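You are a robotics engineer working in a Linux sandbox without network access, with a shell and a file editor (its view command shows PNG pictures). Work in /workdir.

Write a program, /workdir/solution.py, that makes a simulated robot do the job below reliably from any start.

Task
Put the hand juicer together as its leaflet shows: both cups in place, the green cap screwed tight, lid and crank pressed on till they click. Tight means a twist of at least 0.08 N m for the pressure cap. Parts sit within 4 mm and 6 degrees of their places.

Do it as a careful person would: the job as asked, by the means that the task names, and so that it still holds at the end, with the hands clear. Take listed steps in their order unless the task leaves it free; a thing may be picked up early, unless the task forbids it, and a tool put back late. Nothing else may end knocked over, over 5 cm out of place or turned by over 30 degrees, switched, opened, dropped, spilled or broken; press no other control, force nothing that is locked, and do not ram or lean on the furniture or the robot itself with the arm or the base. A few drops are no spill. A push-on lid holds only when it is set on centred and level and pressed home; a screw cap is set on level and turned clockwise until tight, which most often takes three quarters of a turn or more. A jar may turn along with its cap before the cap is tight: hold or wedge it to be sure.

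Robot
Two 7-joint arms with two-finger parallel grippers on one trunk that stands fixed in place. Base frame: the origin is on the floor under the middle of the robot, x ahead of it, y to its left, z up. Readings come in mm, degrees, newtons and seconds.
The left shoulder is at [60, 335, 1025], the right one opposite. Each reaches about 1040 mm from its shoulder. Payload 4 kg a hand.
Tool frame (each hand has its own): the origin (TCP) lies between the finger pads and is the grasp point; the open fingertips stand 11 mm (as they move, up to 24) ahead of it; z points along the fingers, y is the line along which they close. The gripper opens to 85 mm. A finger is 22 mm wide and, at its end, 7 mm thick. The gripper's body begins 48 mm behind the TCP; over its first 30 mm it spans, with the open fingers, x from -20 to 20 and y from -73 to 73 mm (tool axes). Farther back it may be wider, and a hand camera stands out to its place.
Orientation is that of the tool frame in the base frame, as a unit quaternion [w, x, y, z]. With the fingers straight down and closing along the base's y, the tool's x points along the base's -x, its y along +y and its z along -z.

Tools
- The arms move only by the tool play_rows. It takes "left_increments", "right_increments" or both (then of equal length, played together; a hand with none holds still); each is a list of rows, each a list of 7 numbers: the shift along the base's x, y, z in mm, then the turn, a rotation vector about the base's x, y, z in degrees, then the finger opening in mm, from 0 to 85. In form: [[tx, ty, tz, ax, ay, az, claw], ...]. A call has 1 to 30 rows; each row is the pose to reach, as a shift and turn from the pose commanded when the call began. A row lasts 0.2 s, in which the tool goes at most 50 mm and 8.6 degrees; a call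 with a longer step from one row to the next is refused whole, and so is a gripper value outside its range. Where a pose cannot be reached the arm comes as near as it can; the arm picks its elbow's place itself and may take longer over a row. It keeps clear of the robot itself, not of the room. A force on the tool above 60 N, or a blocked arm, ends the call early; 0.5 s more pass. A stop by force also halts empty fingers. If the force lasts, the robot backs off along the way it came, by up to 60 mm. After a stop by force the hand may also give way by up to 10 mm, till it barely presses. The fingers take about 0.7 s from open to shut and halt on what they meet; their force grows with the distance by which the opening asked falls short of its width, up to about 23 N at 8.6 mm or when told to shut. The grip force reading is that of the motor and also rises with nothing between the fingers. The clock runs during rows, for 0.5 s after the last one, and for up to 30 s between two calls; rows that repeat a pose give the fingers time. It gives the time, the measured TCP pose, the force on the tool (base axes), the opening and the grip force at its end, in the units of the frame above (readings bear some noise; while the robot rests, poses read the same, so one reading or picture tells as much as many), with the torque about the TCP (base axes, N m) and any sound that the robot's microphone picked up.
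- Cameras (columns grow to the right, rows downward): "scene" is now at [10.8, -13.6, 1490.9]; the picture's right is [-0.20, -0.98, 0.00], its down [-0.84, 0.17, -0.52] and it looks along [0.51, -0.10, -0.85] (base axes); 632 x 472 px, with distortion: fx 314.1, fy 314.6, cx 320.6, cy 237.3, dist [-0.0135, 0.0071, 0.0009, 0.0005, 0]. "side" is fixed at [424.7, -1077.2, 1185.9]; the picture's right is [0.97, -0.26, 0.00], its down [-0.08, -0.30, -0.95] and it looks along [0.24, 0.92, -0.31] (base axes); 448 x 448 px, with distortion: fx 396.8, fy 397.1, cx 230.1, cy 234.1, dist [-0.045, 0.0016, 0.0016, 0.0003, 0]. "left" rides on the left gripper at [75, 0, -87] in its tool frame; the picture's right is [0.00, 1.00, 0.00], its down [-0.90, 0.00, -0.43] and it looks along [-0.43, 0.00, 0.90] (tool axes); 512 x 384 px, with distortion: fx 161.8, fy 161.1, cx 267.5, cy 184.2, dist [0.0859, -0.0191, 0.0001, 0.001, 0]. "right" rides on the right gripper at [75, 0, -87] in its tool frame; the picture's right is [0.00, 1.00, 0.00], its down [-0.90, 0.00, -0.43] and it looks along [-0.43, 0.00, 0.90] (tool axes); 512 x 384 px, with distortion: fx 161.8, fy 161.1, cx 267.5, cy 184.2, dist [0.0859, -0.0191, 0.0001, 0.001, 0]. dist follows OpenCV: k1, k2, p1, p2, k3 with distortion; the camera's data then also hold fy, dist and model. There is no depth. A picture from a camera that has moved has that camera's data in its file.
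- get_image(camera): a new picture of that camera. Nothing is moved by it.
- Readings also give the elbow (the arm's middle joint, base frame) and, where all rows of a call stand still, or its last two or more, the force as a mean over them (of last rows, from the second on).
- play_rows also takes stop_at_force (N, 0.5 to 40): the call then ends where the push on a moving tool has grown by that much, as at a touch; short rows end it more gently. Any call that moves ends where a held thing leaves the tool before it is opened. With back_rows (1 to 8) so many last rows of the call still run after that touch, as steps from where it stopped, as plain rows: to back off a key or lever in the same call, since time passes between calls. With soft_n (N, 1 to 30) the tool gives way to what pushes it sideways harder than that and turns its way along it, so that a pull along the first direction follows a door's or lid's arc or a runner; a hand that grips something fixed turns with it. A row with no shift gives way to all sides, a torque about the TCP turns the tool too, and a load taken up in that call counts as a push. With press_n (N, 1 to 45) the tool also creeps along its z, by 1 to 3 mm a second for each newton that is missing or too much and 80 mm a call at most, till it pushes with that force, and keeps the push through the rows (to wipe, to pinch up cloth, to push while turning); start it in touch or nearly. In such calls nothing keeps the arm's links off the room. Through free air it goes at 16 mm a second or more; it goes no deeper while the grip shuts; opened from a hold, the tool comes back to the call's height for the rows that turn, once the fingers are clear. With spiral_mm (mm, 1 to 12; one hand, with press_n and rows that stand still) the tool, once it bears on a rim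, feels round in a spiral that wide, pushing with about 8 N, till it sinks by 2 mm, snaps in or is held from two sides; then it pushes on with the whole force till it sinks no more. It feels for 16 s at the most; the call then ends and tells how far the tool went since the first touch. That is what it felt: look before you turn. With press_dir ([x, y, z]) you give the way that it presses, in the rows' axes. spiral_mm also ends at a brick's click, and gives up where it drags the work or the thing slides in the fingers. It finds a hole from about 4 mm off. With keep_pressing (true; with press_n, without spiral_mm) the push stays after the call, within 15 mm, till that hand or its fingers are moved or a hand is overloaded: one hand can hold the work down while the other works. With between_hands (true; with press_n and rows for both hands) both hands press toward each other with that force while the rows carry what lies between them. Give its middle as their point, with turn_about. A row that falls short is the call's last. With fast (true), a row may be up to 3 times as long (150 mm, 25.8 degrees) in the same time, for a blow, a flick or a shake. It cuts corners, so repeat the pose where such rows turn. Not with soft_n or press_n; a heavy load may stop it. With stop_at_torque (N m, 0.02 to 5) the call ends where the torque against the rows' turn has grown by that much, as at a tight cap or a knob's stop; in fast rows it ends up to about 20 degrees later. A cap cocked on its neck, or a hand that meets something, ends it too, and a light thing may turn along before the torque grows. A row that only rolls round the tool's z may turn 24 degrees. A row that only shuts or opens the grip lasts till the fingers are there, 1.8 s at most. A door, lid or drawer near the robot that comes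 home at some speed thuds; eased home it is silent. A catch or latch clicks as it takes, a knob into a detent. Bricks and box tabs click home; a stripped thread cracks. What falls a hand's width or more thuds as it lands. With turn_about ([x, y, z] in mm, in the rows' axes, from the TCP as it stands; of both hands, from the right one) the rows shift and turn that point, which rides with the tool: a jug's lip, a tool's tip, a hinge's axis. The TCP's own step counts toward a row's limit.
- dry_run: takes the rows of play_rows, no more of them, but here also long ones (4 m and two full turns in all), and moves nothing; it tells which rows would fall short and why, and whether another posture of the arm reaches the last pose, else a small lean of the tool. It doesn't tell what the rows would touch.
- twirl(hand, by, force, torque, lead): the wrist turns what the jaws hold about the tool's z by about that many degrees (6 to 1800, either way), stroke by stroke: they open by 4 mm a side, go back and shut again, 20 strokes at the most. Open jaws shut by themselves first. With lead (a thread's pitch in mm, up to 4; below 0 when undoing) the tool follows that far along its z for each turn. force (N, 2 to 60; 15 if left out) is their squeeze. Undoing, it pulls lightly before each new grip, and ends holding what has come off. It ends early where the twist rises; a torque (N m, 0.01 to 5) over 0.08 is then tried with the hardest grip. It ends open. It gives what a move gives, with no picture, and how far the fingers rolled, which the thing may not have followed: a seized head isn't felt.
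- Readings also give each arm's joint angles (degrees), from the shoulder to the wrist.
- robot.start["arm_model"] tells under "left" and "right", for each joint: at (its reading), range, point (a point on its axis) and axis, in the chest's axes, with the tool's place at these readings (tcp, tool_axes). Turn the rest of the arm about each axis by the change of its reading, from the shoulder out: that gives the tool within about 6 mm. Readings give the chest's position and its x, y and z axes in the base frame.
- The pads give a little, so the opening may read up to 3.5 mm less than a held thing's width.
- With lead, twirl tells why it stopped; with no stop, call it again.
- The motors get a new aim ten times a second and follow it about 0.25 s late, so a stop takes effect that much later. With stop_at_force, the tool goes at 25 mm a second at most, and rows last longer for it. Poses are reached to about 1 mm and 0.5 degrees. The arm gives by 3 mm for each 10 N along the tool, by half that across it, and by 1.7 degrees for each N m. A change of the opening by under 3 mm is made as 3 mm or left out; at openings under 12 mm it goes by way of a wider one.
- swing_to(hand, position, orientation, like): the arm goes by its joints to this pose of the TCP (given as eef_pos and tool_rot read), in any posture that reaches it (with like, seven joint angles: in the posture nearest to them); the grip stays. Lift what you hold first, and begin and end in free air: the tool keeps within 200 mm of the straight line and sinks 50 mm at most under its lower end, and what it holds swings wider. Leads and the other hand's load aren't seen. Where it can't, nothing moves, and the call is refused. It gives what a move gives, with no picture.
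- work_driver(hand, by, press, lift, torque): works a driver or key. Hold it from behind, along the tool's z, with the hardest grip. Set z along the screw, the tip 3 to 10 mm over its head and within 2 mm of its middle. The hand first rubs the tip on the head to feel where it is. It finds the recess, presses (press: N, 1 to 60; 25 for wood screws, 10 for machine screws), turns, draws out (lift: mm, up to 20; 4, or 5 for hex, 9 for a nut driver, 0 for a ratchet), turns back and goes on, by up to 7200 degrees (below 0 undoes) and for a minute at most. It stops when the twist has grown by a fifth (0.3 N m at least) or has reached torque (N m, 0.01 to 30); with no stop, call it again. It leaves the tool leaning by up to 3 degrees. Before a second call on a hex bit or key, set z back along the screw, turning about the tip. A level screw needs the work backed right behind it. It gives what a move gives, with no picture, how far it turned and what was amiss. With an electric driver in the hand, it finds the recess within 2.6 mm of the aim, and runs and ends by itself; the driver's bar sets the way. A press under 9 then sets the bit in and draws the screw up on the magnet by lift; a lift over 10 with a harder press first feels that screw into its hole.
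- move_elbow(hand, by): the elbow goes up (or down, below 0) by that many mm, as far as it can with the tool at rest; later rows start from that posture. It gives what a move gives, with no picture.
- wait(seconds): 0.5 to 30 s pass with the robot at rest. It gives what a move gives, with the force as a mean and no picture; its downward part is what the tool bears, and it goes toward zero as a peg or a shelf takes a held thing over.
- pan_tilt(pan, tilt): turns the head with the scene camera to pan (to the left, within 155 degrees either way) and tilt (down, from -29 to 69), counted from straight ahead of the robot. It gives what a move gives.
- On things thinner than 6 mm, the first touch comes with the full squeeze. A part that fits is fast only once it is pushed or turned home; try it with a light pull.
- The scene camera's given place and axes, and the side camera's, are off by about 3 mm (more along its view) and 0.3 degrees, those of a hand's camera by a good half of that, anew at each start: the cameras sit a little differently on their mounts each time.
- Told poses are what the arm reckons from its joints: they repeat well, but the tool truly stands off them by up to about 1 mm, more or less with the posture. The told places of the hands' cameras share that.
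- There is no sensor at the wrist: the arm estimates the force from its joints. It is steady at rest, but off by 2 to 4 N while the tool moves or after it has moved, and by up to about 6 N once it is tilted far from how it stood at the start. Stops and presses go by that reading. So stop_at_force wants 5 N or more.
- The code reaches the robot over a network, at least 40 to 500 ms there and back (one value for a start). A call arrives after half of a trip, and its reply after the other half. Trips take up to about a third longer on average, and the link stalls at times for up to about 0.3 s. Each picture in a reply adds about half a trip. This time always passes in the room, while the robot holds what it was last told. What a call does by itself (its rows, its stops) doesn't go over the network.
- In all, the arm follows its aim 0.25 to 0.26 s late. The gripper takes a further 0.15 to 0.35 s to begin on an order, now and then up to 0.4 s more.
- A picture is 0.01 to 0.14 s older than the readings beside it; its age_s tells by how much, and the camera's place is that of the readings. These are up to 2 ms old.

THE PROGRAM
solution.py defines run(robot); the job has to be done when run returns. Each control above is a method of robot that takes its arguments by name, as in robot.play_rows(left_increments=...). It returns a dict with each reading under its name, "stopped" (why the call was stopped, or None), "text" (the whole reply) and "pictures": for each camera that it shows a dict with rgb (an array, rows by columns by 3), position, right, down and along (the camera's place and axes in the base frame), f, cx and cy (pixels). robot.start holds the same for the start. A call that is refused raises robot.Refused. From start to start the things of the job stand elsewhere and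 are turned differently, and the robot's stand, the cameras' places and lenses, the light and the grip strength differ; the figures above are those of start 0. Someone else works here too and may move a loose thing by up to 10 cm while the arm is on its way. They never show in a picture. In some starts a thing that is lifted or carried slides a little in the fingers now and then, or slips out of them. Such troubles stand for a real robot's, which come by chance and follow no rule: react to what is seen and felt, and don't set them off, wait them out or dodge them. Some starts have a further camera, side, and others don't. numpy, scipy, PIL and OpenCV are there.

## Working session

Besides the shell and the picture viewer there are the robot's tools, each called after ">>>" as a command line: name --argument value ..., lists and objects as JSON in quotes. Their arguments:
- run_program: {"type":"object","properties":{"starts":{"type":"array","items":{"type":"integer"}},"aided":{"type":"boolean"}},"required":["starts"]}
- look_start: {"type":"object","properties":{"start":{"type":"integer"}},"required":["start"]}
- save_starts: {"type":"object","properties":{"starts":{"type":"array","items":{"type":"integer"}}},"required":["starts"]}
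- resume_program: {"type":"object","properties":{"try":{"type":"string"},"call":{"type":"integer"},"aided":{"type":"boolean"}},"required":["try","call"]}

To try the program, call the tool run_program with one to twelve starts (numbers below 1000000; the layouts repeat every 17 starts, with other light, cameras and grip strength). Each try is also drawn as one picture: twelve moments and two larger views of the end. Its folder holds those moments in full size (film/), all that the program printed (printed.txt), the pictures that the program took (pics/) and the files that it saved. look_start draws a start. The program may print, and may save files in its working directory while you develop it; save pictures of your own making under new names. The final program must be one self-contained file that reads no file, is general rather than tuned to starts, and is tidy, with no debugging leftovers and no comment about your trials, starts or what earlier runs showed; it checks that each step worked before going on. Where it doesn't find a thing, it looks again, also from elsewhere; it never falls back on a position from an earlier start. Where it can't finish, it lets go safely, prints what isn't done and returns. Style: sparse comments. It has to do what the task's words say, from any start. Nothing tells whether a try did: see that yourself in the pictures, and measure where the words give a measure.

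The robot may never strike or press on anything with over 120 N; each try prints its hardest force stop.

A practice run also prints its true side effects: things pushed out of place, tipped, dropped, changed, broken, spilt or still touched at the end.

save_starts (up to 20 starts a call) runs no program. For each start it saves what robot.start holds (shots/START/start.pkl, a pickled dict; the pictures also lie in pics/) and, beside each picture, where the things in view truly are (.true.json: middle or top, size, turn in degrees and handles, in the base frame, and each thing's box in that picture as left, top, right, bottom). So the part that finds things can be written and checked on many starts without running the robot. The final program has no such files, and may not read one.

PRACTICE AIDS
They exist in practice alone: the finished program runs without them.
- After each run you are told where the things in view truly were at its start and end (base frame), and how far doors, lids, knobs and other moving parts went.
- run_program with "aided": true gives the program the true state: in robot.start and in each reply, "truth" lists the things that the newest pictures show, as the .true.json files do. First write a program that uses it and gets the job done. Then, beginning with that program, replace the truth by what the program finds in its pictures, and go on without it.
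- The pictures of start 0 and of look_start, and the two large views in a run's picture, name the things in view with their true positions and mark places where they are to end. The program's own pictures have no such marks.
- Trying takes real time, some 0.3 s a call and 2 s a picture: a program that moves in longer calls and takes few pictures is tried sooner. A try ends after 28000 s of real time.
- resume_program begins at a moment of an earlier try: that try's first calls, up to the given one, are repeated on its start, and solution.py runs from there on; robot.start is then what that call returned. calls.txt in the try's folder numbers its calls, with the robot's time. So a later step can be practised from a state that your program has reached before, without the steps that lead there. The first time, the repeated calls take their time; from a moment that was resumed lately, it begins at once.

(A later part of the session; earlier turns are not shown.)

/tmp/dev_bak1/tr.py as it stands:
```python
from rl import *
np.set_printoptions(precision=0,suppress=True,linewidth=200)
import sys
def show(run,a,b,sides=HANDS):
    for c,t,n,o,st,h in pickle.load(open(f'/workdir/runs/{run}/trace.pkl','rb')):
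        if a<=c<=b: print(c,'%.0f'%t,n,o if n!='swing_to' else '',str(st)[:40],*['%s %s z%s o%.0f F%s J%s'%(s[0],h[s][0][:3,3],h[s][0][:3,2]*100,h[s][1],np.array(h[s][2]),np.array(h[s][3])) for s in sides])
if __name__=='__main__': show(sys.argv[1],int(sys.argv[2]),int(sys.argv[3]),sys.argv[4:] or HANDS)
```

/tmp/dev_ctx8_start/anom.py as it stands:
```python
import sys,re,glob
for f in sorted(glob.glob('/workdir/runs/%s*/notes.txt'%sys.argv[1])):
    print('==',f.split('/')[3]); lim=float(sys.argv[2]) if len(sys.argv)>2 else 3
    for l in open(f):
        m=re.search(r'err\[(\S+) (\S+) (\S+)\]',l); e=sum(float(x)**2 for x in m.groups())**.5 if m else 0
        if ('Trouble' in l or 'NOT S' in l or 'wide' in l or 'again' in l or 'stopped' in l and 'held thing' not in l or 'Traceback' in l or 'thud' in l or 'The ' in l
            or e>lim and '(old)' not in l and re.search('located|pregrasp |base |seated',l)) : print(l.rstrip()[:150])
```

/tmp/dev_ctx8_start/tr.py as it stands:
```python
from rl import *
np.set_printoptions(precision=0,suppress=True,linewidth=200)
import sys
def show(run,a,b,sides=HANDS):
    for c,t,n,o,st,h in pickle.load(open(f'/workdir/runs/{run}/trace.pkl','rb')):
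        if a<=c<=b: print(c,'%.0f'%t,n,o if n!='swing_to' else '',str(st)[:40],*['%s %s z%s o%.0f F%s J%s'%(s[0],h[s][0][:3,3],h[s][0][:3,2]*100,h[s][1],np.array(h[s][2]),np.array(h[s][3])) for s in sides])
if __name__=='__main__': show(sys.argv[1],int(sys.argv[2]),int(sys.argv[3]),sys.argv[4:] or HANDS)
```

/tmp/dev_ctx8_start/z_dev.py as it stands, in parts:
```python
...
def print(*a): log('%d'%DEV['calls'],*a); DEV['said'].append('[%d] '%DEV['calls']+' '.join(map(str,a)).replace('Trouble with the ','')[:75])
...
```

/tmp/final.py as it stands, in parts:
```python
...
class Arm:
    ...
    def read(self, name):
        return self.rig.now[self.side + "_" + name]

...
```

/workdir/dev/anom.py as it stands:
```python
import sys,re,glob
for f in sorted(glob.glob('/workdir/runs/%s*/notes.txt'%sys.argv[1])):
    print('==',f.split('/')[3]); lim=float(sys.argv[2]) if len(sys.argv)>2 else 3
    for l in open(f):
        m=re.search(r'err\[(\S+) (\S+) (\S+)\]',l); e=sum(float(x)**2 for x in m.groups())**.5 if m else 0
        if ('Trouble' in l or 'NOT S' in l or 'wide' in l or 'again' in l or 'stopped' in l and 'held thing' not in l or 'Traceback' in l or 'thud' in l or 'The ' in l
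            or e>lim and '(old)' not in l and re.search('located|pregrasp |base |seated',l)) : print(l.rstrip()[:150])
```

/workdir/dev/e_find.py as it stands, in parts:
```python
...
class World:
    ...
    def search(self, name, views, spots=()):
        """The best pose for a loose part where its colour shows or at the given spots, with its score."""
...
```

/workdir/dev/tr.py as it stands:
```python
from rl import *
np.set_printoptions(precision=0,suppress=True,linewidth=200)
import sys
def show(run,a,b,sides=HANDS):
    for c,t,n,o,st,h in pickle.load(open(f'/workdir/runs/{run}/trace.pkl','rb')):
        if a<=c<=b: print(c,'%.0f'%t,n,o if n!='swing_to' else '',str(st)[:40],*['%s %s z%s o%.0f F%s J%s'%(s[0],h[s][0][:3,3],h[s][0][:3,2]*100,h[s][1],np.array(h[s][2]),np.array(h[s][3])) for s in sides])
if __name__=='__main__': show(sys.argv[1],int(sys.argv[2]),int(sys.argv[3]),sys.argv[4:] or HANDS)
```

```bash
cd /workdir; head -c 3500 runs/038_start178/notes.txt; cd dev; python3 tr.py 038_start178 66 82 right; python3 anom.py 038 | cut -c1-220 | head -50
```

```text
   [23] swing_to left
   [24] swing_to right
24 36s surveyed bowl: score=0.58 err[-0.2 -0.3 0.0] tilt 0:0 yaw -0.0
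24 36s surveyed lid: score=0.67 err[1.2 -0.3 -0.1] tilt 0:0 yaw -1.1
24 36s surveyed strainer: score=0.63 err[0.5 0.5 -0.6] tilt 0:0
24 36s surveyed pulp cup: score=0.55 err[-0.9 0.7 -0.1] tilt 0:0
24 36s surveyed auger: score=0.48 err[0.3 -0.2 -0.1] tilt 0:0
24 36s surveyed seal: score=0.62 err[0.3 0.5 0.3] tilt 0:0
24 36s surveyed pusher: score=0.65 err[0.3 0.1 0.2] tilt 0:0
24 36s surveyed crank: score=0.50 err[0.2 0.9 -0.2] tilt 85:85
24 36s surveyed cap: score=0.61 err[-0.2 -0.0 -0.2] tilt 0:0
24 36s surveyed juice cup: score=0.42 err[-0.7 0.0 -0.8] tilt 87:88
30 74s located pulp cup: score=0.64 by=0.51 err[-0.4 0.4 -0.0] tilt 0:0
30 74s plan pulp cup: arm=left kind=[0 0 0] cost=0.15 final=True opening=78.50 goal=[564.4 147.2 757.9] err[-0.4 0.4 -0.0] tilt 0:0
34 83s pregrasp pulp cup: score=0.58 err[-0.4 0.4 -0.0] tilt 0:0
37 89s gripped pulp cup: width=56.50 expected=56.50 err[-0.4 0.1 -0.2] tilt 0:0
39 91s in hand pulp cup: support=[0.83 335.7] moved=[-1.3 -0.09 0.89 -0.17 -0.30 -0.00] err[-0.4 -0.7 -0.6] tilt 0:0
   [40] move_elbow left
48 108s track stand: share=0.53 length=1337.67 err[-0.1 0.4 -1.1] tilt 0:0 yaw -0.4
48 108s in hand pulp cup: support=[0.50 482.0] moved=[0.47 -0.11 -0.35 -0.12 0.55 -0.00] err[0.2 1.4 -0.8] tilt 0:0
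48 108s base stand: eyes=2 err[0.2 0.9 -1.0] tilt 0:0 yaw -0.4
50 113s lowered pulp cup: left=0.63 force=[0.00 -0.70 -0.60] err[0.0 0.2 -0.4] tilt 0:1
55 122s track stand: share=0.60 length=1333.62 err[0.2 0.9 -1.0] tilt 0:0 yaw -0.4
55 122s NOT SEATED pulp cup: share=0.54 off=[0.50 -2.5 0.06] tilt=1.87 yaw=0.00 err[-0.9 0.3 0.0] tilt 2:0
62 130s located pulp cup: score=0.59 by=0.87 err[-0.2 0.0 -0.3] tilt 0:0
62 130s track stand: share=0.64 length=1535.07 err[0.0 0.9 -1.0] tilt 0:0 yaw -0.4
62 130s seated pulp cup: share=0.62 off=[0.97 -0.32 -0.53] tilt=0.56 yaw=0.00 err[0.1 -0.5 -0.0] tilt 0:0
   [64] swing_to left
70 146s located juice cup: score=0.40 by=1.18 err[0.1 -0.2 0.0] tilt 88:88
70 146s plan juice cup: arm=right kind=[0 -125 0] cost=9.56 final=False opening=78.50 goal=[526.8 -172.8 777.1] err[0.1 -0.2 0.0] tilt 88:88
75 158s pregrasp juice cup: score=0.40 err[0.1 -0.2 0.0] tilt 88:88
78 164s gripped juice cup: width=57.20 expected=56.50 err[0.1 0.2 -0.1] tilt 88:88
   [79] stopped: stopped in row 5 (right hand): the held thing left the tool; the commanded pose is now the measured one
   [79] heard: thud
79 Trouble with the juice cup: it slipped out of the fingers.
92 182s wide juice cup: score=0.18 at=[277.2 -400.7 774.0] 
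98 212s located juice cup: score=0.24 by=215.83 err[992.8 562.6 749.3] tilt 85:88
104 221s located juice cup: score=0.21 by=161.68 err[845.8 629.8 744.4] tilt 89:88
116 238s wide juice cup: score=0.19 at=[507.0 -257.0 752.7] err[845.8 629.8 744.4] tilt 89:88
   [117] of 16: right hand would fall short: row 13, 14, 15, 16 (row 13: joint 6, 7 at its end (1 is at the shoulder); short by 3.0 mm and 34.0 degrees; another posture of the arm reaches the last pose)
117 238s out of reach right: joints=[-0.90 24.2 -74.8 126.0 33.5 74.5 19.0] to=[508.2 -282.1 887.3] z=[0.00 0.44 -0.90] 
125 266s located juice cup: score=0.20 by=169.03 err[876.2 632.0 740.8] tilt 90:88
131 278s located juice cup: score=0.22 by=103.82 err[822.9 543.0 737.9] tilt 87:88
154 307s wide juice cup: score=0.13 at=[406.1 -362.4 754.6] err[822.9 543.0 737.9] tilt 87:88
160 331s located juice cu66 141 play_rows {} None r [ 345. -281.  867.] z[-18.   4. -98.] o85 F[1. 0. 0.] J[-37.  35. -61. 120.  30.  55.  17.]
69 146 play_rows {} None r [ 298. -278.  877.] z[-42.  38. -83.] o85 F[1. 1. 1.] J[-29.  31. -26. 118.  -9.  62. -69.]
72 153 play_rows {} None r [ 298. -278.  884.] z[-41.  38. -83.] o85 F[0. 0. 0.] J[-29.  30. -26. 117.  -9.  63. -69.]
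73 156 play_rows {} None r [ 358. -253.  885.] z[-61.  -1. -79.] o79 F[ 1. -2.  2.] J[-15.  47. -41.  94.  14.  85. -30.]
74 158 play_rows {} None r [ 358. -253.  810.] z[-61.  -2. -79.] o79 F[ 1. -1.  3.] J[-13.  55. -38.  96.  19.  76. -31.]
76 159 play_rows {} None r [ 355. -252.  806.] z[-60.  -2. -80.] o79 F[ 1. -0.  3.] J[-13.  54. -38.  97.  19.  75. -32.]
77 162 play_rows {'stop_at_force': 7} None r [ 331. -253.  773.] z[-60.  -2. -80.] o79 F[ 1. -2.  3.] J[-13.  57. -38. 102.  22.  68. -33.]
78 164 play_rows {} None r [ 331. -253.  773.] z[-60.  -2. -80.] o57 F[ 1. -2.  3.] J[-13.  57. -38. 102.  22.  68. -33.]
79 166 play_rows {} stopped in row 5 (right hand): the held  r [ 331. -253.  799.] z[-60.  -1. -80.] o40 F[ 0. -1.  2.] J[-14.  54. -39. 102.  20.  71. -33.]
81 168 play_rows {} None r [ 331. -253.  799.] z[-60.  -1. -80.] o0 F[-0. -1.  2.] J[-14.  54. -39. 102.  20.  71. -33.]
82 169 play_rows {} None r [ 355. -253.  962.] z[-14.   0. -99.] o85 F[ 1. -0.  0.] J[-28.  18. -51. 110.  12.  66. -28.]
== 038_start170
53 105s NOT SEATED pulp cup: share=0.48 off=[-1.4 -3.4 -0.40] tilt=3.01 yaw=-0.00 err[-1.7 1.0 -1.0] tilt 3:0
88 151s wide juice cup: score=0.28 at=[546.0 -334.6 751.5] err[-1.4 -0.3 -0.6] tilt 0:0
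117 209s NOT SEATED juice cup: share=0.46 off=[2.2 0.79 -0.71] tilt=1.58 yaw=-0.00 err[-0.1 -0.6 -1.4] tilt 2:0
399 656s pregrasp again auger: score=0.32 by=1.43 err[-0.4 -1.3 -1.4] tilt 0:0
439 Trouble with the lid: it slipped out of the fingers.
452 725s wide lid: score=0.64 at=[718.0 -468.0 750.9]
== 038_start171
102 196s pregrasp again bowl: score=0.33 by=2.16 err[-0.3 0.3 0.6] tilt 0:0 yaw -0.2
282 546s pregrasp again strainer: score=0.45 by=4.40 err[0.2 1.2 -1.4] tilt 70:71
== 038_start173
112 228s NOT SEATED juice cup: share=0.46 off=[2.4 0.35 0.00] tilt=0.39 yaw=-0.00 err[-0.2 0.1 -0.2] tilt 0:0
== 038_start174
== 038_start176
259 Trouble with the seal: the right arm cannot get there.
== 038_start178
55 122s NOT SEATED pulp cup: share=0.54 off=[0.50 -2.5 0.06] tilt=1.87 yaw=0.00 err[-0.9 0.3 0.0] tilt 2:0
   [79] heard: thud
79 Trouble with the juice cup: it slipped out of the fingers.
92 182s wide juice cup: score=0.18 at=[277.2 -400.7 774.0]
98 212s located juice cup: score=0.24 by=215.83 err[992.8 562.6 749.3] tilt 85:88
104 221s located juice cup: score=0.21 by=161.68 err[845.8 629.8 744.4] tilt 89:88
116 238s wide juice cup: score=0.19 at=[507.0 -257.0 752.7] err[845.8 629.8 744.4] tilt 89:88
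125 266s located juice cup: score=0.20 by=169.03 err[876.2 632.0 740.8] tilt 90:88
131 278s located juice cup: score=0.22 by=103.82 err[822.9 543.0 737.9] tilt 87:88
154 307s wide juice cup: score=0.13 at=[406.1 -362.4 754.6] err[822.9 543.0 737.9] tilt 87:88
160 331s located juice cup: score=0.14 by=0.00 err[894.9 460.7 734.4] tilt 78:88
183 360s wide juice cup: score=0.18 at=[280.1 -378.4 778.1] err[894.9 460.7 734.4] tilt 78:88
191 398s located juice cup: score=0.16 by=0.00 err[831.4 444.3 744.5] tilt 102:88
191 Trouble with the juice cup: it is not to be found.
198 409s located juice cup: score=0.19 by=0.00 err[831.4 444.3 744.5] tilt 102:88
210 428s wide juice cup: score=0.26 at=[524.9 -451.1 767.1] err[831.4 444.3 744.5] tilt 102:88
217 453s located juice cup: score=0.14 by=0.00 err[1043.3 403.4 745.4] tilt 81:88
240 482s wide juice cup: score=0.17 at=[521.3 -357.6 759.0] err[1043.3 403.4 745.4] tilt 81:88
246 513s located juice cup: score=0.21 by=238.65 err[866.0 350.5 742.0] tilt 88:88
253 524s located juice cup: score=0.29 by=245.78 err[953.7 579.9 752.3] tilt 95:88
276 554s wide juice cup: score=0.17 at=[470.0 -261.6 772.5] err[953.7 579.9 752.3] tilt 95:88
283 589s located juice cup: score=0.20 by=213.47 err[848.6 742.8 740.8] tilt 90:88
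289 597s located juice cup: score=0.28 by=293.38 err[1141.2 732.5 759.9] tilt 82:88
289 Trouble with the juice cup: it is not to be found.
296 611s located juice cup: score=0.26 by=274.36 err[905.0 871.4 744.9] tilt 90:88
304 630s located juice cup: score=0.29 by=219.47 err[1071.1 729.0 762.8] tilt 100:88
317 652s wide juice cup: score=0.30 at=[576.9 -90.0 824.5] err[1071.1 729.0 762.8] tilt 100:88
324 678s located juice cup: score=0.29 by=1.28 err[1098.6 732.5 765.8] tilt 176:88
330 695s pregrasp juice cup: score=0.22 err[1098.6 732.5 765.8] tilt 176:88
330 695s pregrasp again juice cup: score=0.28 by=9.25 err[1098.6 732.5 765.8] tilt 176:88
335 Trouble with the juice cup: the fingers missed it.
343 715s located juice cup: score=0.33 by=300.80 err[848.3 897.3 739.7] tilt 90:88
351 735s located juice cup: score=0.18 by=0.00 err[848.3 897.3 739.7] tilt 90:88
366 767s wide juice cup: score=0.15 at=[271.6 158.4 763.2] err[848.3 897.3 739.7] tilt 90:88
```

View /workdir/runs/038_start178/film.png

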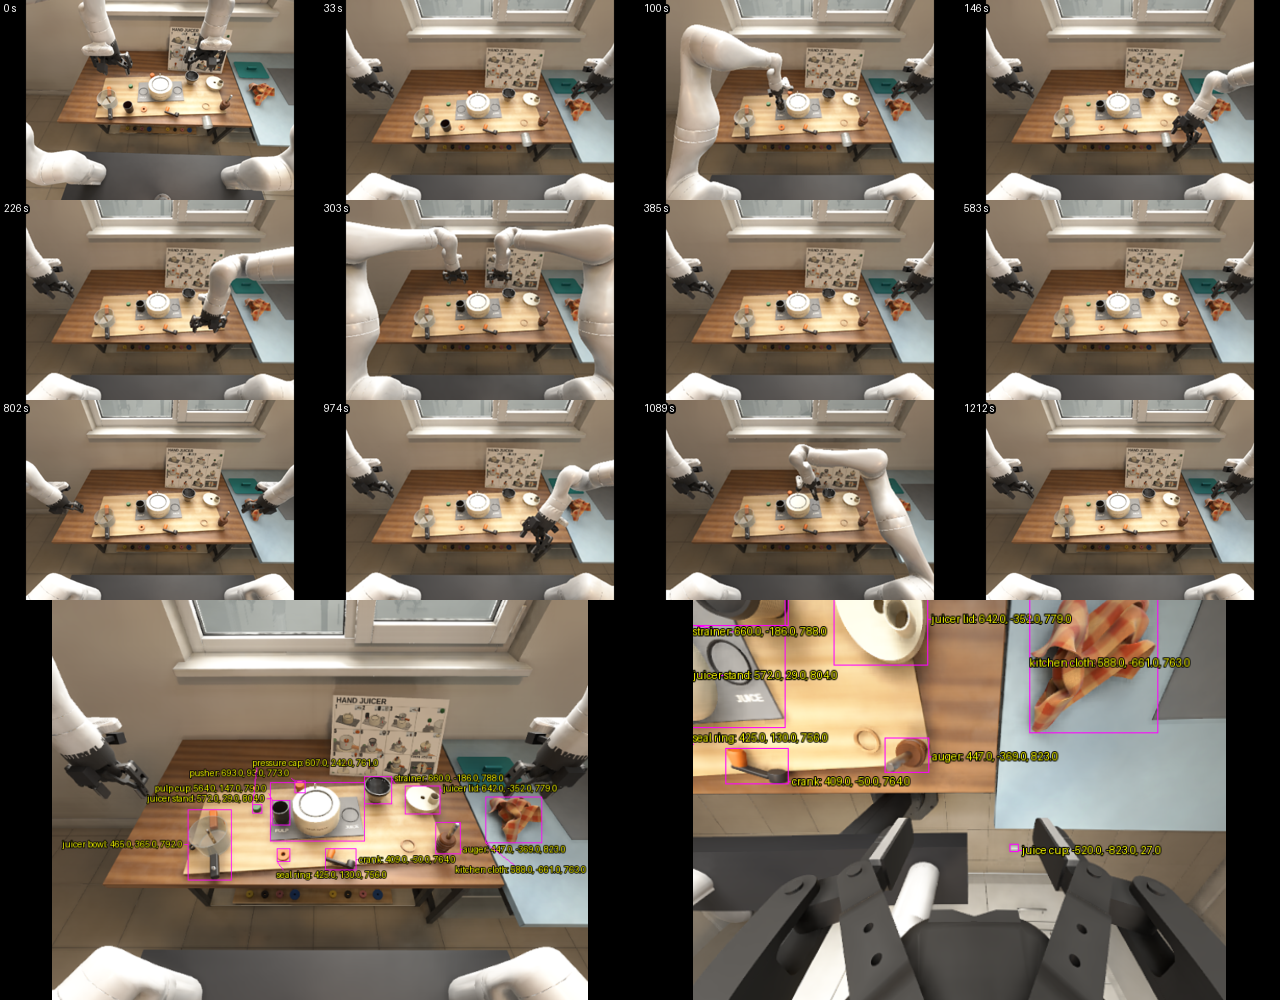

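```bash
cd /workdir/dev; cat > t.py <<'EOF'
import pickle,glob,re,os,numpy as np
for d in sorted(glob.glob('../runs/0[23][0-9]_start*')):
    if not os.path.exists(d+'/trace.pkl') or '034' in d: continue
    tr=pickle.load(open(d+'/trace.pkl','rb')); notes=open(d+'/notes.txt').read().split('\n')
    for i,t in enumerate(tr):
        if t[4] and 'left the tool' in t[4]:
            side='left' if 'left hand' in t[4] else 'right'
            g=[l for l in notes if ' gripped ' in l and int(l.split()[0])<=t[0]]
            p=[l for l in notes if ' plan ' in l and int(l.split()[0])<=t[0]]
            if not g: continue
            gc=int(g[-1].split()[0]); t0=[u for u in tr if u[0]==gc][0]
            dp=t[5][side][0][:3,3]-t0[5][side][0][:3,3]
            print(d[8:],re.search(r'gripped (.*?):',g[-1])[1],re.search(r'kind=\[.*?\]',p[-1])[0],re.search(r'width=\S+',g[-1])[0],'calls',t[0]-gc,'dt %.1f'%(t[1]-t0[1]),dp.round(0),t[4][11:18])
EOF
python3 t.py
```

```text
025_start68 strainer kind=[1 70 0] width=26.30 calls 0 dt 0.0 [0. 0. 0.] row 2 (
025_start77 crank kind=[0 0 0] width=27.00 calls 1 dt 1.7 [ 1. -0. 26.] row 5 (
025_start77 crank kind=[0 0 0] width=27.00 calls 3 dt 3.7 [ -1.  -1. 196.] row 5 (
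025_start80 lid kind=[0 20 0] width=33.30 calls 1 dt 1.7 [ 1. -2. 26.] row 5 (
025_start80 lid kind=[0 20 0] width=33.30 calls 20 dt 41.9 [-32. 351. 159.] row 4 (
026_start69 strainer kind=[1 110 0] width=47.60 calls 0 dt 0.0 [0. 0. 0.] row 2 (
026_start72 strainer kind=[1 90 0] width=47.60 calls 0 dt 0.0 [0. 0. 0.] row 2 (
027_start79 strainer kind=[0 35 180] width=5.50 calls 1 dt 1.6 [ 1. -0. 24.] row 5 (
029_start89 strainer kind=[0 0 0] width=5.70 calls 4 dt 4.9 [ -1.   7. 197.] row 5 (
029_start89 lid kind=[0 -8 0] width=33.20 calls 3 dt 4.8 [  2.  71. 275.] row 9 (
029_start89 lid kind=[0 -8 0] width=33.20 calls 3 dt 5.1 [  7. 152. 274.] row 12 
029_start89 crank kind=[1 -55 0] width=22.10 calls 4 dt 10.7 [-174.  373.   86.] row 27 
029_start91 lid kind=[0 8 0] width=33.20 calls 22 dt 48.6 [  73. -384.  -63.] row 4 (
029_start98 lid kind=[0 8 0] width=33.10 calls 21 dt 43.8 [103. 383. 151.] row 4 (
031_start104 lid kind=[0 8 0] width=33.20 calls 25 dt 43.1 [-119.  367.  158.] row 4 (
031_start105 bowl kind=[0 0 0] width=9.60 calls 5 dt 6.6 [   0. -133.  126.] row 6 (
031_start113 lid kind=[0 0 0] width=33.30 calls 25 dt 40.1 [-92. 346. 157.] row 4 (
031_start117 lid kind=[0 -8 0] width=33.10 calls 4 dt 5.6 [ 32. 121. 274.] row 12 
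033_start120 juice cup kind=[0 8 0] width=56.80 calls 4 dt 5.4 [-79. 113.  99.] row 10 
033_start122 cap kind=[0 -24 0] width=29.40 calls 5 dt 6.3 [  1.  -5. 150.] row 4 (
033_start122 lid kind=[0 0 0] width=33.30 calls 25 dt 45.4 [ 39. 449. 163.] row 4 (
037_start155 lid kind=[0 8 0] width=33.30 calls 4 dt 4.3 [ -3.   1. 232.] row 5 (
037_start155 lid kind=[0 8 0] width=33.30 calls 1 dt 1.8 [-1. -0. 25.] row 5 (
037_start155 crank kind=[1 -45 0] width=22.70 calls 6 dt 7.7 [-28.  87.  89.] row 6 (
037_start157 lid kind=[0 -12 0] width=33.30 calls 29 dt 55.6 [  70. -384.  -65.] row 4 (
037_start161 auger kind=[0 8 0] width=13.90 calls 4 dt 4.2 [  3.  11. 196.] row 5 (
037_start162 strainer kind=[0 0 180] width=5.20 calls 4 dt 4.9 [-20.  46. 202.] row 6 (
037_start162 crank kind=[0 0 0] width=26.60 calls 4 dt 4.6 [  0.   0. 202.] row 5 (
037_start164 lid kind=[0 0 0] width=33.30 calls 25 dt 43.2 [-94. 347. 154.] row 4 (
037_start166 lid kind=[0 8 0] width=33.30 calls 40 dt 59.4 [107. 383. 157.] row 4 (
038_start170 lid kind=[0 12 0] width=33.20 calls 4 dt 3.9 [  0.   1. 175.] row 4 (
038_start170 lid kind=[0 12 0] width=33.20 calls 25 dt 43.9 [-100.  365.  157.] row 4 (
038_start174 lid kind=[0 -12 0] width=33.20 calls 46 dt 72.8 [  70. -385.  -60.] row 4 (
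038_start178 juice cup kind=[0 -125 0] width=57.20 calls 1 dt 1.6 [-0. -0. 26.] row 5 (
038_start179 lid kind=[0 8 0] width=33.20 calls 25 dt 47.6 [-54. 389. 158.] row 4 (
038_start183 bowl kind=[0 8 0] width=10.00 calls 5 dt 7.1 [  9. -26. 125.] row 4 (
038_start183 bowl kind=[0 8 0] width=10.00 calls 4 dt 5.1 [ 12. -38. 124.] row 4 (
038_start183 crank kind=[1 -55 0] width=22.70 calls 1 dt 1.9 [ 0.  0. 25.] row 5 (
```

```bash
cd /workdir/dev; python3 anom.py 038 | cut -c1-200 | sed -n '/038_start179/,$p'; grep -h "inland" ../runs/038_*/notes.txt | cut -c1-90; grep -B6 -A3 "cannot get there" ../runs/038_start176/notes.txt | cut -c1-260; grep -B6 -A3 "hangs" ../runs/038_start184/notes.txt | cut -c1-260
```

```text
== 038_start179
== 038_start180
== 038_start181
260 Trouble with the seal: the right arm cannot get there.
482 740s pregrasp again crank: score=0.46 by=1.37 err[-0.3 1.0 -0.4] tilt 81:80
== 038_start183
108 Trouble with the bowl: it slipped out of the fingers.
121 235s wide bowl: score=0.48 at=[525.8 369.7 751.9]
139 Trouble with the bowl: it slipped out of the fingers.
152 282s wide bowl: score=0.55 at=[521.4 374.4 752.0]
382 732s pregrasp again auger: score=0.46 by=1.43 err[-0.8 1.2 -0.0] tilt 0:0
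497 Trouble with the crank: it slipped out of the fingers.
511 974s wide crank: score=0.63 at=[534.2 -141.8 764.4]
== 038_start184
39 89s pregrasp again cap: score=0.45 by=6.08 err[-0.5 -0.9 -0.7] tilt 88:90
85 164s located pulp cup: score=0.44 by=3.88 err[-1.2 -2.9 1.3] tilt 90:88
91 176s pregrasp pulp cup: score=0.32 err[-1.2 -2.9 1.3] tilt 90:88
91 176s pregrasp again pulp cup: score=0.77 by=5.30 err[-1.2 -2.9 1.3] tilt 90:88
212 Trouble with the cap: the left elbow hangs too low.
249 441s pregrasp again cap: score=0.59 by=3.68 err[0.5 -0.1 -0.0] tilt 0:0
== 038_start186
361 702s located lid: score=0.28 by=0.63 err[-53.9 49.7 7.9] tilt 9:0 yaw -11.4
379 727s wide lid: score=0.70 at=[684.3 -378.4 739.8] err[0.7 0.1 -0.1] tilt 0:0 yaw 0.5
404 665s inland auger: by=[150.0 90.0 0.00] brink=0.07 err[-1.4 -1.9 -2.4] tilt 0:1
507 808s inland pusher: by=[180.0 -60.0 0.00] brink=0.05 err[-0.0 -2.0 -2.8] tilt 0:1
370 692s inland auger: by=[60.0 30.0 0.00] brink=0.22 err[-0.4 -0.5 -1.2] tilt 1:1
500 924s inland pusher: by=[120.0 -180.0 0.00] brink=0.08 err[-0.3 -0.3 -1.0] tilt 0:0
340 568s inland auger: by=[150.0 -90.0 0.00] brink=0.06 err[-0.1 -0.3 -1.1] tilt 1:0
418 692s inland pusher: by=[150.0 90.0 0.00] brink=0.04 err[-0.8 -0.7 -1.5] tilt 1:1
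144 258s inland cap: by=[120.0 -90.0 0.00] brink=0.06 err[-0.5 0.1 -1.1] tilt 2:1
257 476s inland seal: by=[150.0 120.0 0.00] brink=0.06 err[-0.8 1.2 -2.0] tilt 1:1
327 598s inland auger: by=[60.0 90.0 0.00] brink=0.09 err[0.2 0.1 -0.5] tilt 1:0
328 550s inland auger: by=[150.0 90.0 0.00] brink=0.04 err[0.3 0.5 -0.5] tilt 0:0
462 883s inland pusher: by=[120.0 -120.0 0.00] brink=0.11 err[0.5 0.1 -1.5] tilt 1:0
434 793s inland auger: by=[150.0 90.0 0.00] brink=0.04 err[0.9 -0.1 -1.1] tilt 0:0
510 934s inland pusher: by=[120.0 150.0 0.00] brink=0.05 err[-1.2 1.0 -0.6] tilt 1:1
440 838s inland pusher: by=[150.0 90.0 0.00] brink=0.04 err[-0.7 -0.5 0.8] tilt 1:1
255 428s located seal: score=0.59 by=0.58 err[0.0 -0.8 -0.4] tilt 32:31
255 428s plan seal: arm=right kind=[0 24 0] cost=11.37 final=True opening=61 goal=[513.6 95.3 879.0] err[0.0 -0.8 -0.4] tilt 32:31
   [257] swing_to left
   [258] of 18: right hand would fall short: row 16, 17, 18 (row 16: joint 7 at its end (1 is at the shoulder); short by 2.0 mm and 24.0 degrees; another posture of the arm reaches the last pose)
258 445s out of reach right: joints=[-56.2 21.4 -48.8 91.0 16.8 75.1 5.2] to=[310.2 207.8 819.6] z=[0.14 0.01 -0.99] 
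   [259] of 18: right hand would fall short: row 16, 17, 18 (row 16: joint 7 at its end (1 is at the shoulder); short by 2.0 mm and 24.0 degrees; another posture of the arm reaches the last pose)
259 Trouble with the seal: the right arm cannot get there.
265 451s located seal: score=0.57 by=0.45 err[-0.2 -1.0 -0.7] tilt 32:31
265 451s plan seal: arm=right kind=[0 -24 0] cost=9.34 final=True opening=61 goal=[513.6 95.3 879.0] err[-0.2 -1.0 -0.7] tilt 32:31
271 471s pregrasp seal: score=0.54 err[-0.2 -1.0 -0.7] tilt 32:31
200 355s track stand: share=0.51 length=1441.19 err[-0.1 -0.2 -1.1] tilt 0:0 yaw 0.3
200 355s seated bowl: share=0.56 off=[1.00 0.12 0.51] tilt=0.25 yaw=0.15 err[-0.4 -0.8 -0.1] tilt 0:0 yaw -0.5
208 365s located cap: score=0.66 by=0.83 err[0.3 -0.1 -1.0] tilt 90:90
208 365s ends cap: votes=[0.61] err[0.3 -0.1 -1.0] tilt 90:90
208 365s plan cap: arm=left kind=[0 -24 0] cost=6.02 final=True opening=51 goal=[612.7 121.6 860.9] err[0.3 -0.1 -1.0] tilt 90:90
   [212] move_elbow left
212 Trouble with the cap: the left elbow hangs too low.
   [213] move_elbow left
   [218] move_elbow left
221 389s located cap: score=0.64 by=1.70 err[1.0 -1.6 -1.1] tilt 90:90
```

```bash
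cd /workdir/dev; python3 fin.py; cp ../solution.py ../final_v1.py; sed -n 1,395p ../solution.py
```

```text
unused in creases {'gap'}
never used: set()
2015 lines, longest 140
"""Assembles the hand juicer: finds each part by fitting its shape to the pictures, then plans, grips, seats and checks it."""
import copy
import functools
import itertools
from collections import namedtuple

import cv2
import numpy as np
from scipy.spatial import ConvexHull, cKDTree
from scipy.spatial.transform import Rotation

UP = np.array([0.0, 0.0, 1.0])
HANDS = ("left", "right")


# ---------------------------------------------------------------- geometry

def vec(*a):
    return np.array(a, float)


def norm(v):
    return np.linalg.norm(v, axis=-1)


def unit(v):
    v = np.asarray(v, float)
    return v / np.maximum(norm(v), 1e-9)[..., None]


def turn(degrees):
    return Rotation.from_rotvec(np.radians(degrees)).as_matrix()


def turn_of(R):
    return np.degrees(Rotation.from_matrix(R).as_rotvec())


def frame(p=(0, 0, 0), R=None):
    T = np.eye(4)
    T[:3, 3] = p
    if R is not None:
        T[:3, :3] = R
    return T


def shift(x=0.0, y=0.0, z=0.0):
    return frame((x, y, z))


def spin(axis, degrees):
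    c, s = np.cos(np.radians(degrees)), np.sin(np.radians(degrees))
    i, j = (axis + 1) % 3, (axis + 2) % 3
    T = np.eye(4)
    T[i, i], T[i, j], T[j, i], T[j, j] = c, -s, s, c
    return T


def rx(a):
    return spin(0, a)


def ry(a):
    return spin(1, a)


def rz(a):
    return spin(2, a)


def inv(T):
    return frame(-T[:3, :3].T @ T[:3, 3], T[:3, :3].T)


def apply(T, points):
    return np.asarray(points, float) @ T[:3, :3].T + T[:3, 3]


def nudged(T, step, pivot=(0, 0, 0)):
    """T shifted by step[:3] and turned by step[3:] about its own point pivot, both in the outer axes."""
    R = turn(step[3:]) @ T[:3, :3]
    return frame(apply(T, pivot) + step[:3] - R @ np.asarray(pivot, float), R)


def angle(a, b):
    return np.degrees(np.arccos(np.clip(dot(unit(a), unit(b)), -1, 1)))


def dot(a, b):
    return np.sum(a * b, -1)


def heading(v):
    return np.degrees(np.arctan2(v[1], v[0]))


def wrap(a):
    return (a + 180.0) % 360.0 - 180.0


def apart(A, B):
    return norm(A[:3, 3] - B[:3, 3]), norm(turn_of(A[:3, :3] @ B[:3, :3].T))


def blend(A, B, t):
    return nudged(A, t * np.r_[B[:3, 3] - A[:3, 3], turn_of(B[:3, :3] @ A[:3, :3].T)])


# ---------------------------------------------------------------- shapes

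class Round:
    """A solid of revolution. The profile runs counter-clockwise in (r, z); rims index its visible circles."""

    def __init__(self, profile, rims=(), sides=(), at=(0, 0), clear=False, colour=None):
        self.profile = np.array(profile, float)
        self.ends = np.roll(self.profile, -1, 0)
        self.at = vec(*at, 0)
        self.rims, self.sides, self.clear, self.colour = rims, sides, clear, colour
        along = unit(self.ends - self.profile)
        self.normals = np.c_[along[:, 1], -along[:, 0]]
        self.real = (self.profile[:, 0] + self.ends[:, 0]) > 0

    def ring(self, r, z, normal, gap):
        n = max(6, int(2 * np.pi * r / gap))
        a = (np.arange(n) + 0.5) * 2 * np.pi / n
        radial = np.c_[np.cos(a), np.sin(a), 0 * a]
        return self.at + radial * r + UP * z, np.cross(UP, radial), radial * normal[0] + UP * normal[1]

    def creases(self, gap):
        return [self.ring(*self.profile[i], unit(self.normals[i] + self.normals[i - 1]), gap) for i in self.rims]

    def limbs(self, eye, gap):
        e, found = eye - self.at, []
        for i in self.sides:
            (r0, z0), (r1, z1), (nr, nz) = self.profile[i], self.ends[i], self.normals[i]
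            c = (nr * r0 + nz * (z0 - e[2])) / (nr * np.hypot(e[0], e[1]) + 1e-9)
            if abs(c) < 0.97:
                n = max(1, int(np.hypot(r1 - r0, z1 - z0) / gap))
                t = ((np.arange(n) + 0.5) / n)[:, None]
                for a in np.arctan2(e[1], e[0]) + np.arccos(c) * vec(1, -1):
                    radial = vec(np.cos(a), np.sin(a), 0)
                    along = radial * (r1 - r0) + UP * (z1 - z0)
                    found.append((self.at + radial * r0 + UP * z0 + t * along, np.tile(unit(along), (n, 1)),
                                  np.tile(radial * nr + UP * nz, (n, 1))))
        return found

    def skin(self, gap):
        found = []
        for a, b, normal in zip(self.profile[self.real], self.ends[self.real], self.normals[self.real]):
            n = max(1, int(round(norm(b - a) / gap)))
            found += [self.ring(*(a + (b - a) * (k + 0.5) / n), normal, gap)[::2] for k in range(n)]
        return found

    def corners(self):
        return np.vstack([self.ring(r, z, (0, 0), r / 4)[0] for r, z in self.profile if r])

    def hides(self, points, eye):
        p, d = points - self.at, eye - points
        a, b = self.profile[self.real], self.ends[self.real]
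        dz = np.where(np.abs(b[:, 1] - a[:, 1]) < 0.01, 0.01, b[:, 1] - a[:, 1])
        slope = (b[:, 0] - a[:, 0]) / dz
        r, rate = a[:, 0] + slope * (p[:, 2:] - a[:, 1]), slope * d[:, 2:]
        A = (d[:, :2] ** 2).sum(1)[:, None] - rate ** 2 + 1e-9
        B = (p[:, :2] * d[:, :2]).sum(1)[:, None] - r * rate
        disc = B * B - A * ((p[:, :2] ** 2).sum(1)[:, None] - r * r)
        root, hit = np.sqrt(np.maximum(disc, 0)), False
        for t in ((-B + root) / A, (-B - root) / A):
            u = (p[:, 2:] + t * d[:, 2:] - a[:, 1]) / dz
            hit = hit | ((disc > 0) & (t > 0) & (t < 1) & (u >= 0) & (u <= 1))
        return hit.any(1)

    def distance(self, points):
        p = points - self.at
        r, z = np.hypot(p[:, 0], p[:, 1]), p[:, 2]
        best, inside = np.full(len(p), np.inf), np.zeros(len(p), bool)
        for (r0, z0), (r1, z1) in zip(self.profile[self.real], self.ends[self.real]):
            dr, dz = r1 - r0, z1 - z0
            t = np.clip(((r - r0) * dr + (z - z0) * dz) / (dr * dr + dz * dz), 0, 1)
            best = np.minimum(best, (r - r0 - t * dr) ** 2 + (z - z0 - t * dz) ** 2)
            if dz:
                inside ^= ((z0 > z) != (z1 > z)) & (r < r0 + (z - z0) * dr / dz)
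        return np.sqrt(best) * np.where(inside, -1, 1)


def rod(r, z0, z1, at=(0, 0), rims=(1, 2), colour=None):
    return Round([(0, z0), (r, z0), (r, z1), (0, z1)], rims, (1,), at, colour=colour)


def tube(inner, outer, z0, z1, at=(0, 0), rims=(1, 2, 3), sides=(1,), clear=False, colour=None):
    return Round([(inner, z0), (outer, z0), (outer, z1), (inner, z1)], rims, sides, at, clear, colour)


class Block:
    clear = False

    def __init__(self, low, high, drawn=True, colour=None):
        self.middle, self.half = (vec(*high) + low) / 2, (vec(*high) - low) / 2
        self.drawn, self.colour = drawn, colour

    def creases(self, gap):
        return []

    def limbs(self, eye, gap):
        found, axes, e = [], np.eye(3), eye - self.middle
        for k, si, sj in itertools.product(range(3 * self.drawn), (-1, 1), (-1, 1)):
            i, j = (k + 1) % 3, (k + 2) % 3
            if (si * e[i] > self.half[i]) != (sj * e[j] > self.half[j]):
                n, out = max(1, int(2 * self.half[k] / gap)), axes[i] * si + axes[j] * sj
                t = ((np.arange(n) + 0.5) * 2 / n - 1)[:, None]
                found.append((self.middle + (out + t * axes[k]) * self.half, np.tile(axes[k], (n, 1)),
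                              np.tile(out * 0.7, (n, 1))))
        return found

    def skin(self, gap):
        found, counts = [], np.maximum(1, np.round(2 * self.half / gap)).astype(int)
        for k, s in itertools.product(range(3), (-1, 1)):
            ticks = [[s] if i == k else (np.arange(n) + 0.5) * 2 / n - 1 for i, n in enumerate(counts)]
            p = self.middle + np.array(list(itertools.product(*ticks))) * self.half
            found.append((p, np.tile(np.eye(3)[k] * s, (len(p), 1))))
        return found

    def corners(self):
        return self.middle + self.half * np.array(list(itertools.product((-1, 1), repeat=3)))

    def hides(self, points, eye):
        d = eye - points + 1e-9
        t0, t1 = (self.middle - self.half - points) / d, (self.middle + self.half - points) / d
        return np.maximum(np.minimum(t0, t1).max(1), 0) < np.minimum(np.maximum(t0, t1).min(1), 1)

    def distance(self, points):
        q = np.abs(points - self.middle) - self.half
        return norm(np.maximum(q, 0)) + np.minimum(q.max(1), 0)


class Shape:
    """A part in its own frame: the origin at its foot, z up its axis."""

    def __init__(self, *solids, gap=3.0, keyed=False, shown=lambda p: p[:, 2] > -0.1):
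        self.solids, self.gap, self.keyed, self.shown = solids, gap, keyed, shown
        patches = [(p, n, s.colour) for s in solids for p, n in s.skin(max(gap * 1.5, 4))]
        self.skin = np.vstack([p for p, _, _ in patches])
        self.normals = np.vstack([n for _, n, _ in patches])
        self.colours = np.array([c or "" for p, _, c in patches for _ in p])
        self.middle = (self.skin.min(0) + self.skin.max(0)) / 2
        self.radius = norm(self.skin - self.middle).max() + 2
        self.creases = [c for s in solids for c in s.creases(gap)]
        self.corners = [s.corners() for s in solids]
        self.hull = np.vstack(self.corners)
        self.cloud = np.vstack([self.skin, self.hull] + [c[0] for c in self.creases])

    def hides(self, points, eye):
        hit = np.zeros(len(points), bool)
        for solid in self.solids:
            if not solid.clear:
                hit |= solid.hides(points, eye)
        return hit

    def edges(self, eye):
        """Points, tangents and outward normals of the edges seen from eye."""
        found = self.creases + [e for s in self.solids for e in s.limbs(eye, self.gap)]
        p, tangent, out = (np.vstack(x) for x in zip(*found))
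        seen = ~self.hides(p + 0.4 * out, eye) & self.shown(p)
        return p[seen], tangent[seen], out[seen]

    def distance(self, points):
        return np.min([s.distance(points) for s in self.solids], 0)


def tip_of(opening):
    """How far the fingertips stand ahead of the TCP."""
    return np.sqrt(57.15 ** 2 - (opening / 2 - 4.9) ** 2) - 32.0


def hand_pieces(opening):
    """The hand as convex pieces in the tool frame: fingers and links, palm, cable socket, camera, wrist."""
    h, t = opening / 2, tip_of(opening)
    a = np.radians(46 * (1 - opening / 85))
    ky, kz = 30.6 + 31.5 * np.cos(a) + 3.8 * np.sin(a), -83.5 + 31.5 * np.sin(a) - 3.8 * np.cos(a)
    links = [(11, [(h, t), (h + 7, t), (h + 13, t - 22), (h + 14, t - 38), (h, t - 38)]),
             (14, [(h + 1, t - 38), (h + 16, t - 36), (h + 31, t - 47), (h + 29, t - 57), (h + 2, t - 50)]),
             (14, [(h + 19, t - 50), (h + 31, t - 47), (ky + 7, kz), (ky + 2, kz - 7), (ky - 7, kz - 2)]),
             (19.5, [(h + 1, t - 42), (h + 9, t - 38), (h + 14, t - 47), (20, -80), (7, -76)])]
    pieces = [np.array([(x, s * y, z) for x in (-w, w) for y, z in corners], float)
              for w, corners in links for s in (-1, 1)]
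    palm = [(x * w, y * b, z) for w, b, z in ((16, 24, -48), (20, 40, -62), (20, 42, -105)) for x in (-1, 1) for y in (-1, 1)]
    socket = itertools.product((-55, -36), (-20, 20), (-121, -81))
    camera = [(x, y, z) for x, z in ((62, -89), (90, -76), (104, -108), (36, -135), (36, -115)) for y in (-17, 17)]
    wrist = [apply(rz(a), (r, 0, z)) for r, z in ((42, -101), (50, -310)) for a in range(0, 360, 45)]
    wrist += itertools.product((90,), (-46, 46), (-150, -190))
    return pieces + [np.array(list(p), float) for p in (palm, socket, camera, wrist)]


def filled(corners):
    return (corners[:, None] + (corners - corners[:, None]) * np.linspace(0, 0.5, 4)[:, None, None, None]).reshape(-1, 3)


@functools.lru_cache(None)
def hand_cloud():
    points = np.vstack([filled(p) for p in hand_pieces(85)])
    return np.unique(np.round(points / 12), axis=0) * 12


@functools.lru_cache(None)
def hand_hulls(opening):
    return [(p.min(0), p.max(0), np.unique(ConvexHull(p).equations.round(5), axis=0)) for p in hand_pieces(opening)]


def hand_gaps(T, opening, cloud, far=30.0):
    """For each piece of the hand, how near the points come to it; below zero if they are inside."""
    p = apply(inv(T), cloud)
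    p = p[(np.abs(p[:, 0] - 22) < 83 + far) & (np.abs(p[:, 1]) < 75 + far) & (p[:, 2] < 25 + far)]
    gaps = []
    for low, high, planes in hand_hulls(round(opening)):
        boxed = np.maximum(low - p, p - high).max(1)
        near = boxed < far
        gaps.append(np.maximum((p[near] @ planes[:, :3].T + planes[:, 3]).max(1), boxed[near]).min(initial=far))
    return np.array(gaps)


PADS = Shape(Block((-10.9, 42.7, -22), (9, 50.7, 11)), Block((-10.9, -50.7, -22), (9, -42.7, 11)), gap=1.5,
             shown=lambda p: (p[:, 2] > -15) & ((np.abs(p[:, 1]) < 50.6) | (p[:, 2] > 3)))


# ---------------------------------------------------------------- the juicer

def cup(**look):
    return Shape(Round([(0, 0), (25.3, 0), (28.4, 64), (25.4, 64), (22.5, 3), (0, 3)], (1, 2, 3), (1,), **look))


DECK, DRUM, CUP_X, PIN_Y = 6.0, 80.0, 118.0, 68.1
STUD_X, CHUTE_Y, KNOB_Y = -104.0, 35.1, -68.0
RING = (286.5, -109.5, 12)  # A low wooden ring that is part of the board.

SHAPES = {
    "stand": Shape(
        Block((-155.3, -85.2, 0), (155.3, 85.2, 4), colour="grey"),
        Round([(0, DECK), (79.2, DECK), (78.9, 73.2), (76.3, DRUM), (0, DRUM)], (1, 3), (1, 2), colour="pale"),
        tube(51.2, 56, 79, 80.1, rims=(2, 3), sides=()), rod(3.9, DRUM, 102, (0, PIN_Y), rims=(2,)),
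        *[tube(27.1, 31.6, 5, 6.2, (x, 0), (2, 3), ()) for x in (-CUP_X, CUP_X)], gap=5, keyed=True),
    "pulp cup": cup(colour="black"),
    "juice cup": cup(clear=True, colour="clear"),
    "bowl": Shape(
        Round([(0, 0), (49.4, 0), (58.3, 74.2), (55, 74.2), (47, 8.5), (46, 5), (0, 5)], (1, 2, 3, 4), (1,)),
        Round([(0, 5), (5, 5), (5, 76), (3, 80), (0, 80)], (), (1,)),
        Block((52, -11.6, 7.5), (127, 11.6, 22), colour="orange"),
        Block((-126.5, -11.6, 7.5), (-52, 11.6, 22), colour="black"),
        rod(4.4, 22, 35.2, (STUD_X, 0), rims=(2,)), tube(4.4, 9.3, 6.4, 14.6, (0, PIN_Y)), keyed=True),
    "cap": Shape(Round([(6, 0), (14, 0), (14.2, 16), (13.2, 18), (0, 18), (0, 14), (6, 14)], (0, 1, 3), (1,), colour="green"), gap=2),
    "seal": Shape(tube(6.3, 20, 0, 9, colour="orange"), gap=2),
    "strainer": Shape(
        Round([(21.2, 0), (21.2, 4), (43.5, 62), (41.9, 62), (19.5, 4), (5.5, 4), (5.5, 0)], (0, 4, 5), (1,), colour="steel"),
        tube(41.9, 45.9, 62, 72, colour="black")),
    "auger": Shape(
        Round([(0, 0), (15, 0), (25, 62), (19.9, 69), (0, 69)], (1, 3), (), colour="brown"),
        Round([(0, 69), (6.9, 69), (6.9, 140), (5.2, 142), (0, 142)], (1, 3), (1,)), gap=2),
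    "lid": Shape(
        Round([(7.4, 0), (50.6, 0), (50.6, 8), (59.2, 8), (59.2, 26.3), (7.4, 26.3)], (3, 4, 5), (3,), colour="pale"),
        tube(13.7, 16.3, 26.3, 54, (0, CHUTE_Y), (2, 3)), keyed=True),
    "pusher": Shape(Round([(0, 0), (11.7, 0), (11.7, 28), (16.9, 28), (16.9, 34), (15.1, 43), (0, 43)],
                          (1, 3, 5), (1, 3, 4), colour="orange"), gap=2),
    "crank": Shape(
        rod(12, 0, 21, colour="black"), Block((-7.3, -77.2, 0.6), (7.3, -11, 7.7), colour="black"),
        Round([(0, 7.7), (8.5, 7.7), (11.5, 36), (9.2, 42), (0, 42)], (3,), (1, 2), (0, KNOB_Y), colour="orange"),
        gap=2, keyed=True),
}
SHAPES["board"] = Shape(Block((-410, -165, 0), (410, 165, 12)), gap=12)
SHAPES["ring"] = Shape(tube(17, 20, 0, 5), gap=2)
SHAPES["leaflet"] = Shape(Block((0, -210, 0), (3, 210, 297)), gap=10)
TABLE = Shape(Block((-600, -350, -1), (600, 350, 0)), gap=20)

TABLE_Z, BOARD_Z, LEAFLET_LEAN = 740.0, 752.0, 27.0

# For each loose part: its most telling colour, that patch's radius, and the tilts in which it can rest.
Look = namedtuple("Look", "colour radius tilts")
LOOKS = {
    "bowl": Look("orange", 14, (0,)),
    "lid": Look("pale", 50, (0,)),
    "strainer": Look("steel", 35, (0, 69, 50, 180)),
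    "pulp cup": Look("black", 28, (0, 87, 180)),
    "auger": Look("brown", 22, (0, 81)),
    "seal": Look("orange", 16, (0, 25)),
    "pusher": Look("orange", 15, (0, 80, 180)),
    "crank": Look("orange", 12, (0, 86, -86)),
    "cap": Look("green", 13, (0, 90, 180)),
    "juice cup": Look("clear", 28, (0, 87, 180)),
}


# ---------------------------------------------------------------- pictures

def above(x, limit, width):
    return 0.5 + 0.5 * np.tanh((x - limit) / (2 * width))


# Functions of log red/green, log green/blue and log brightness, each relative to the board.
```

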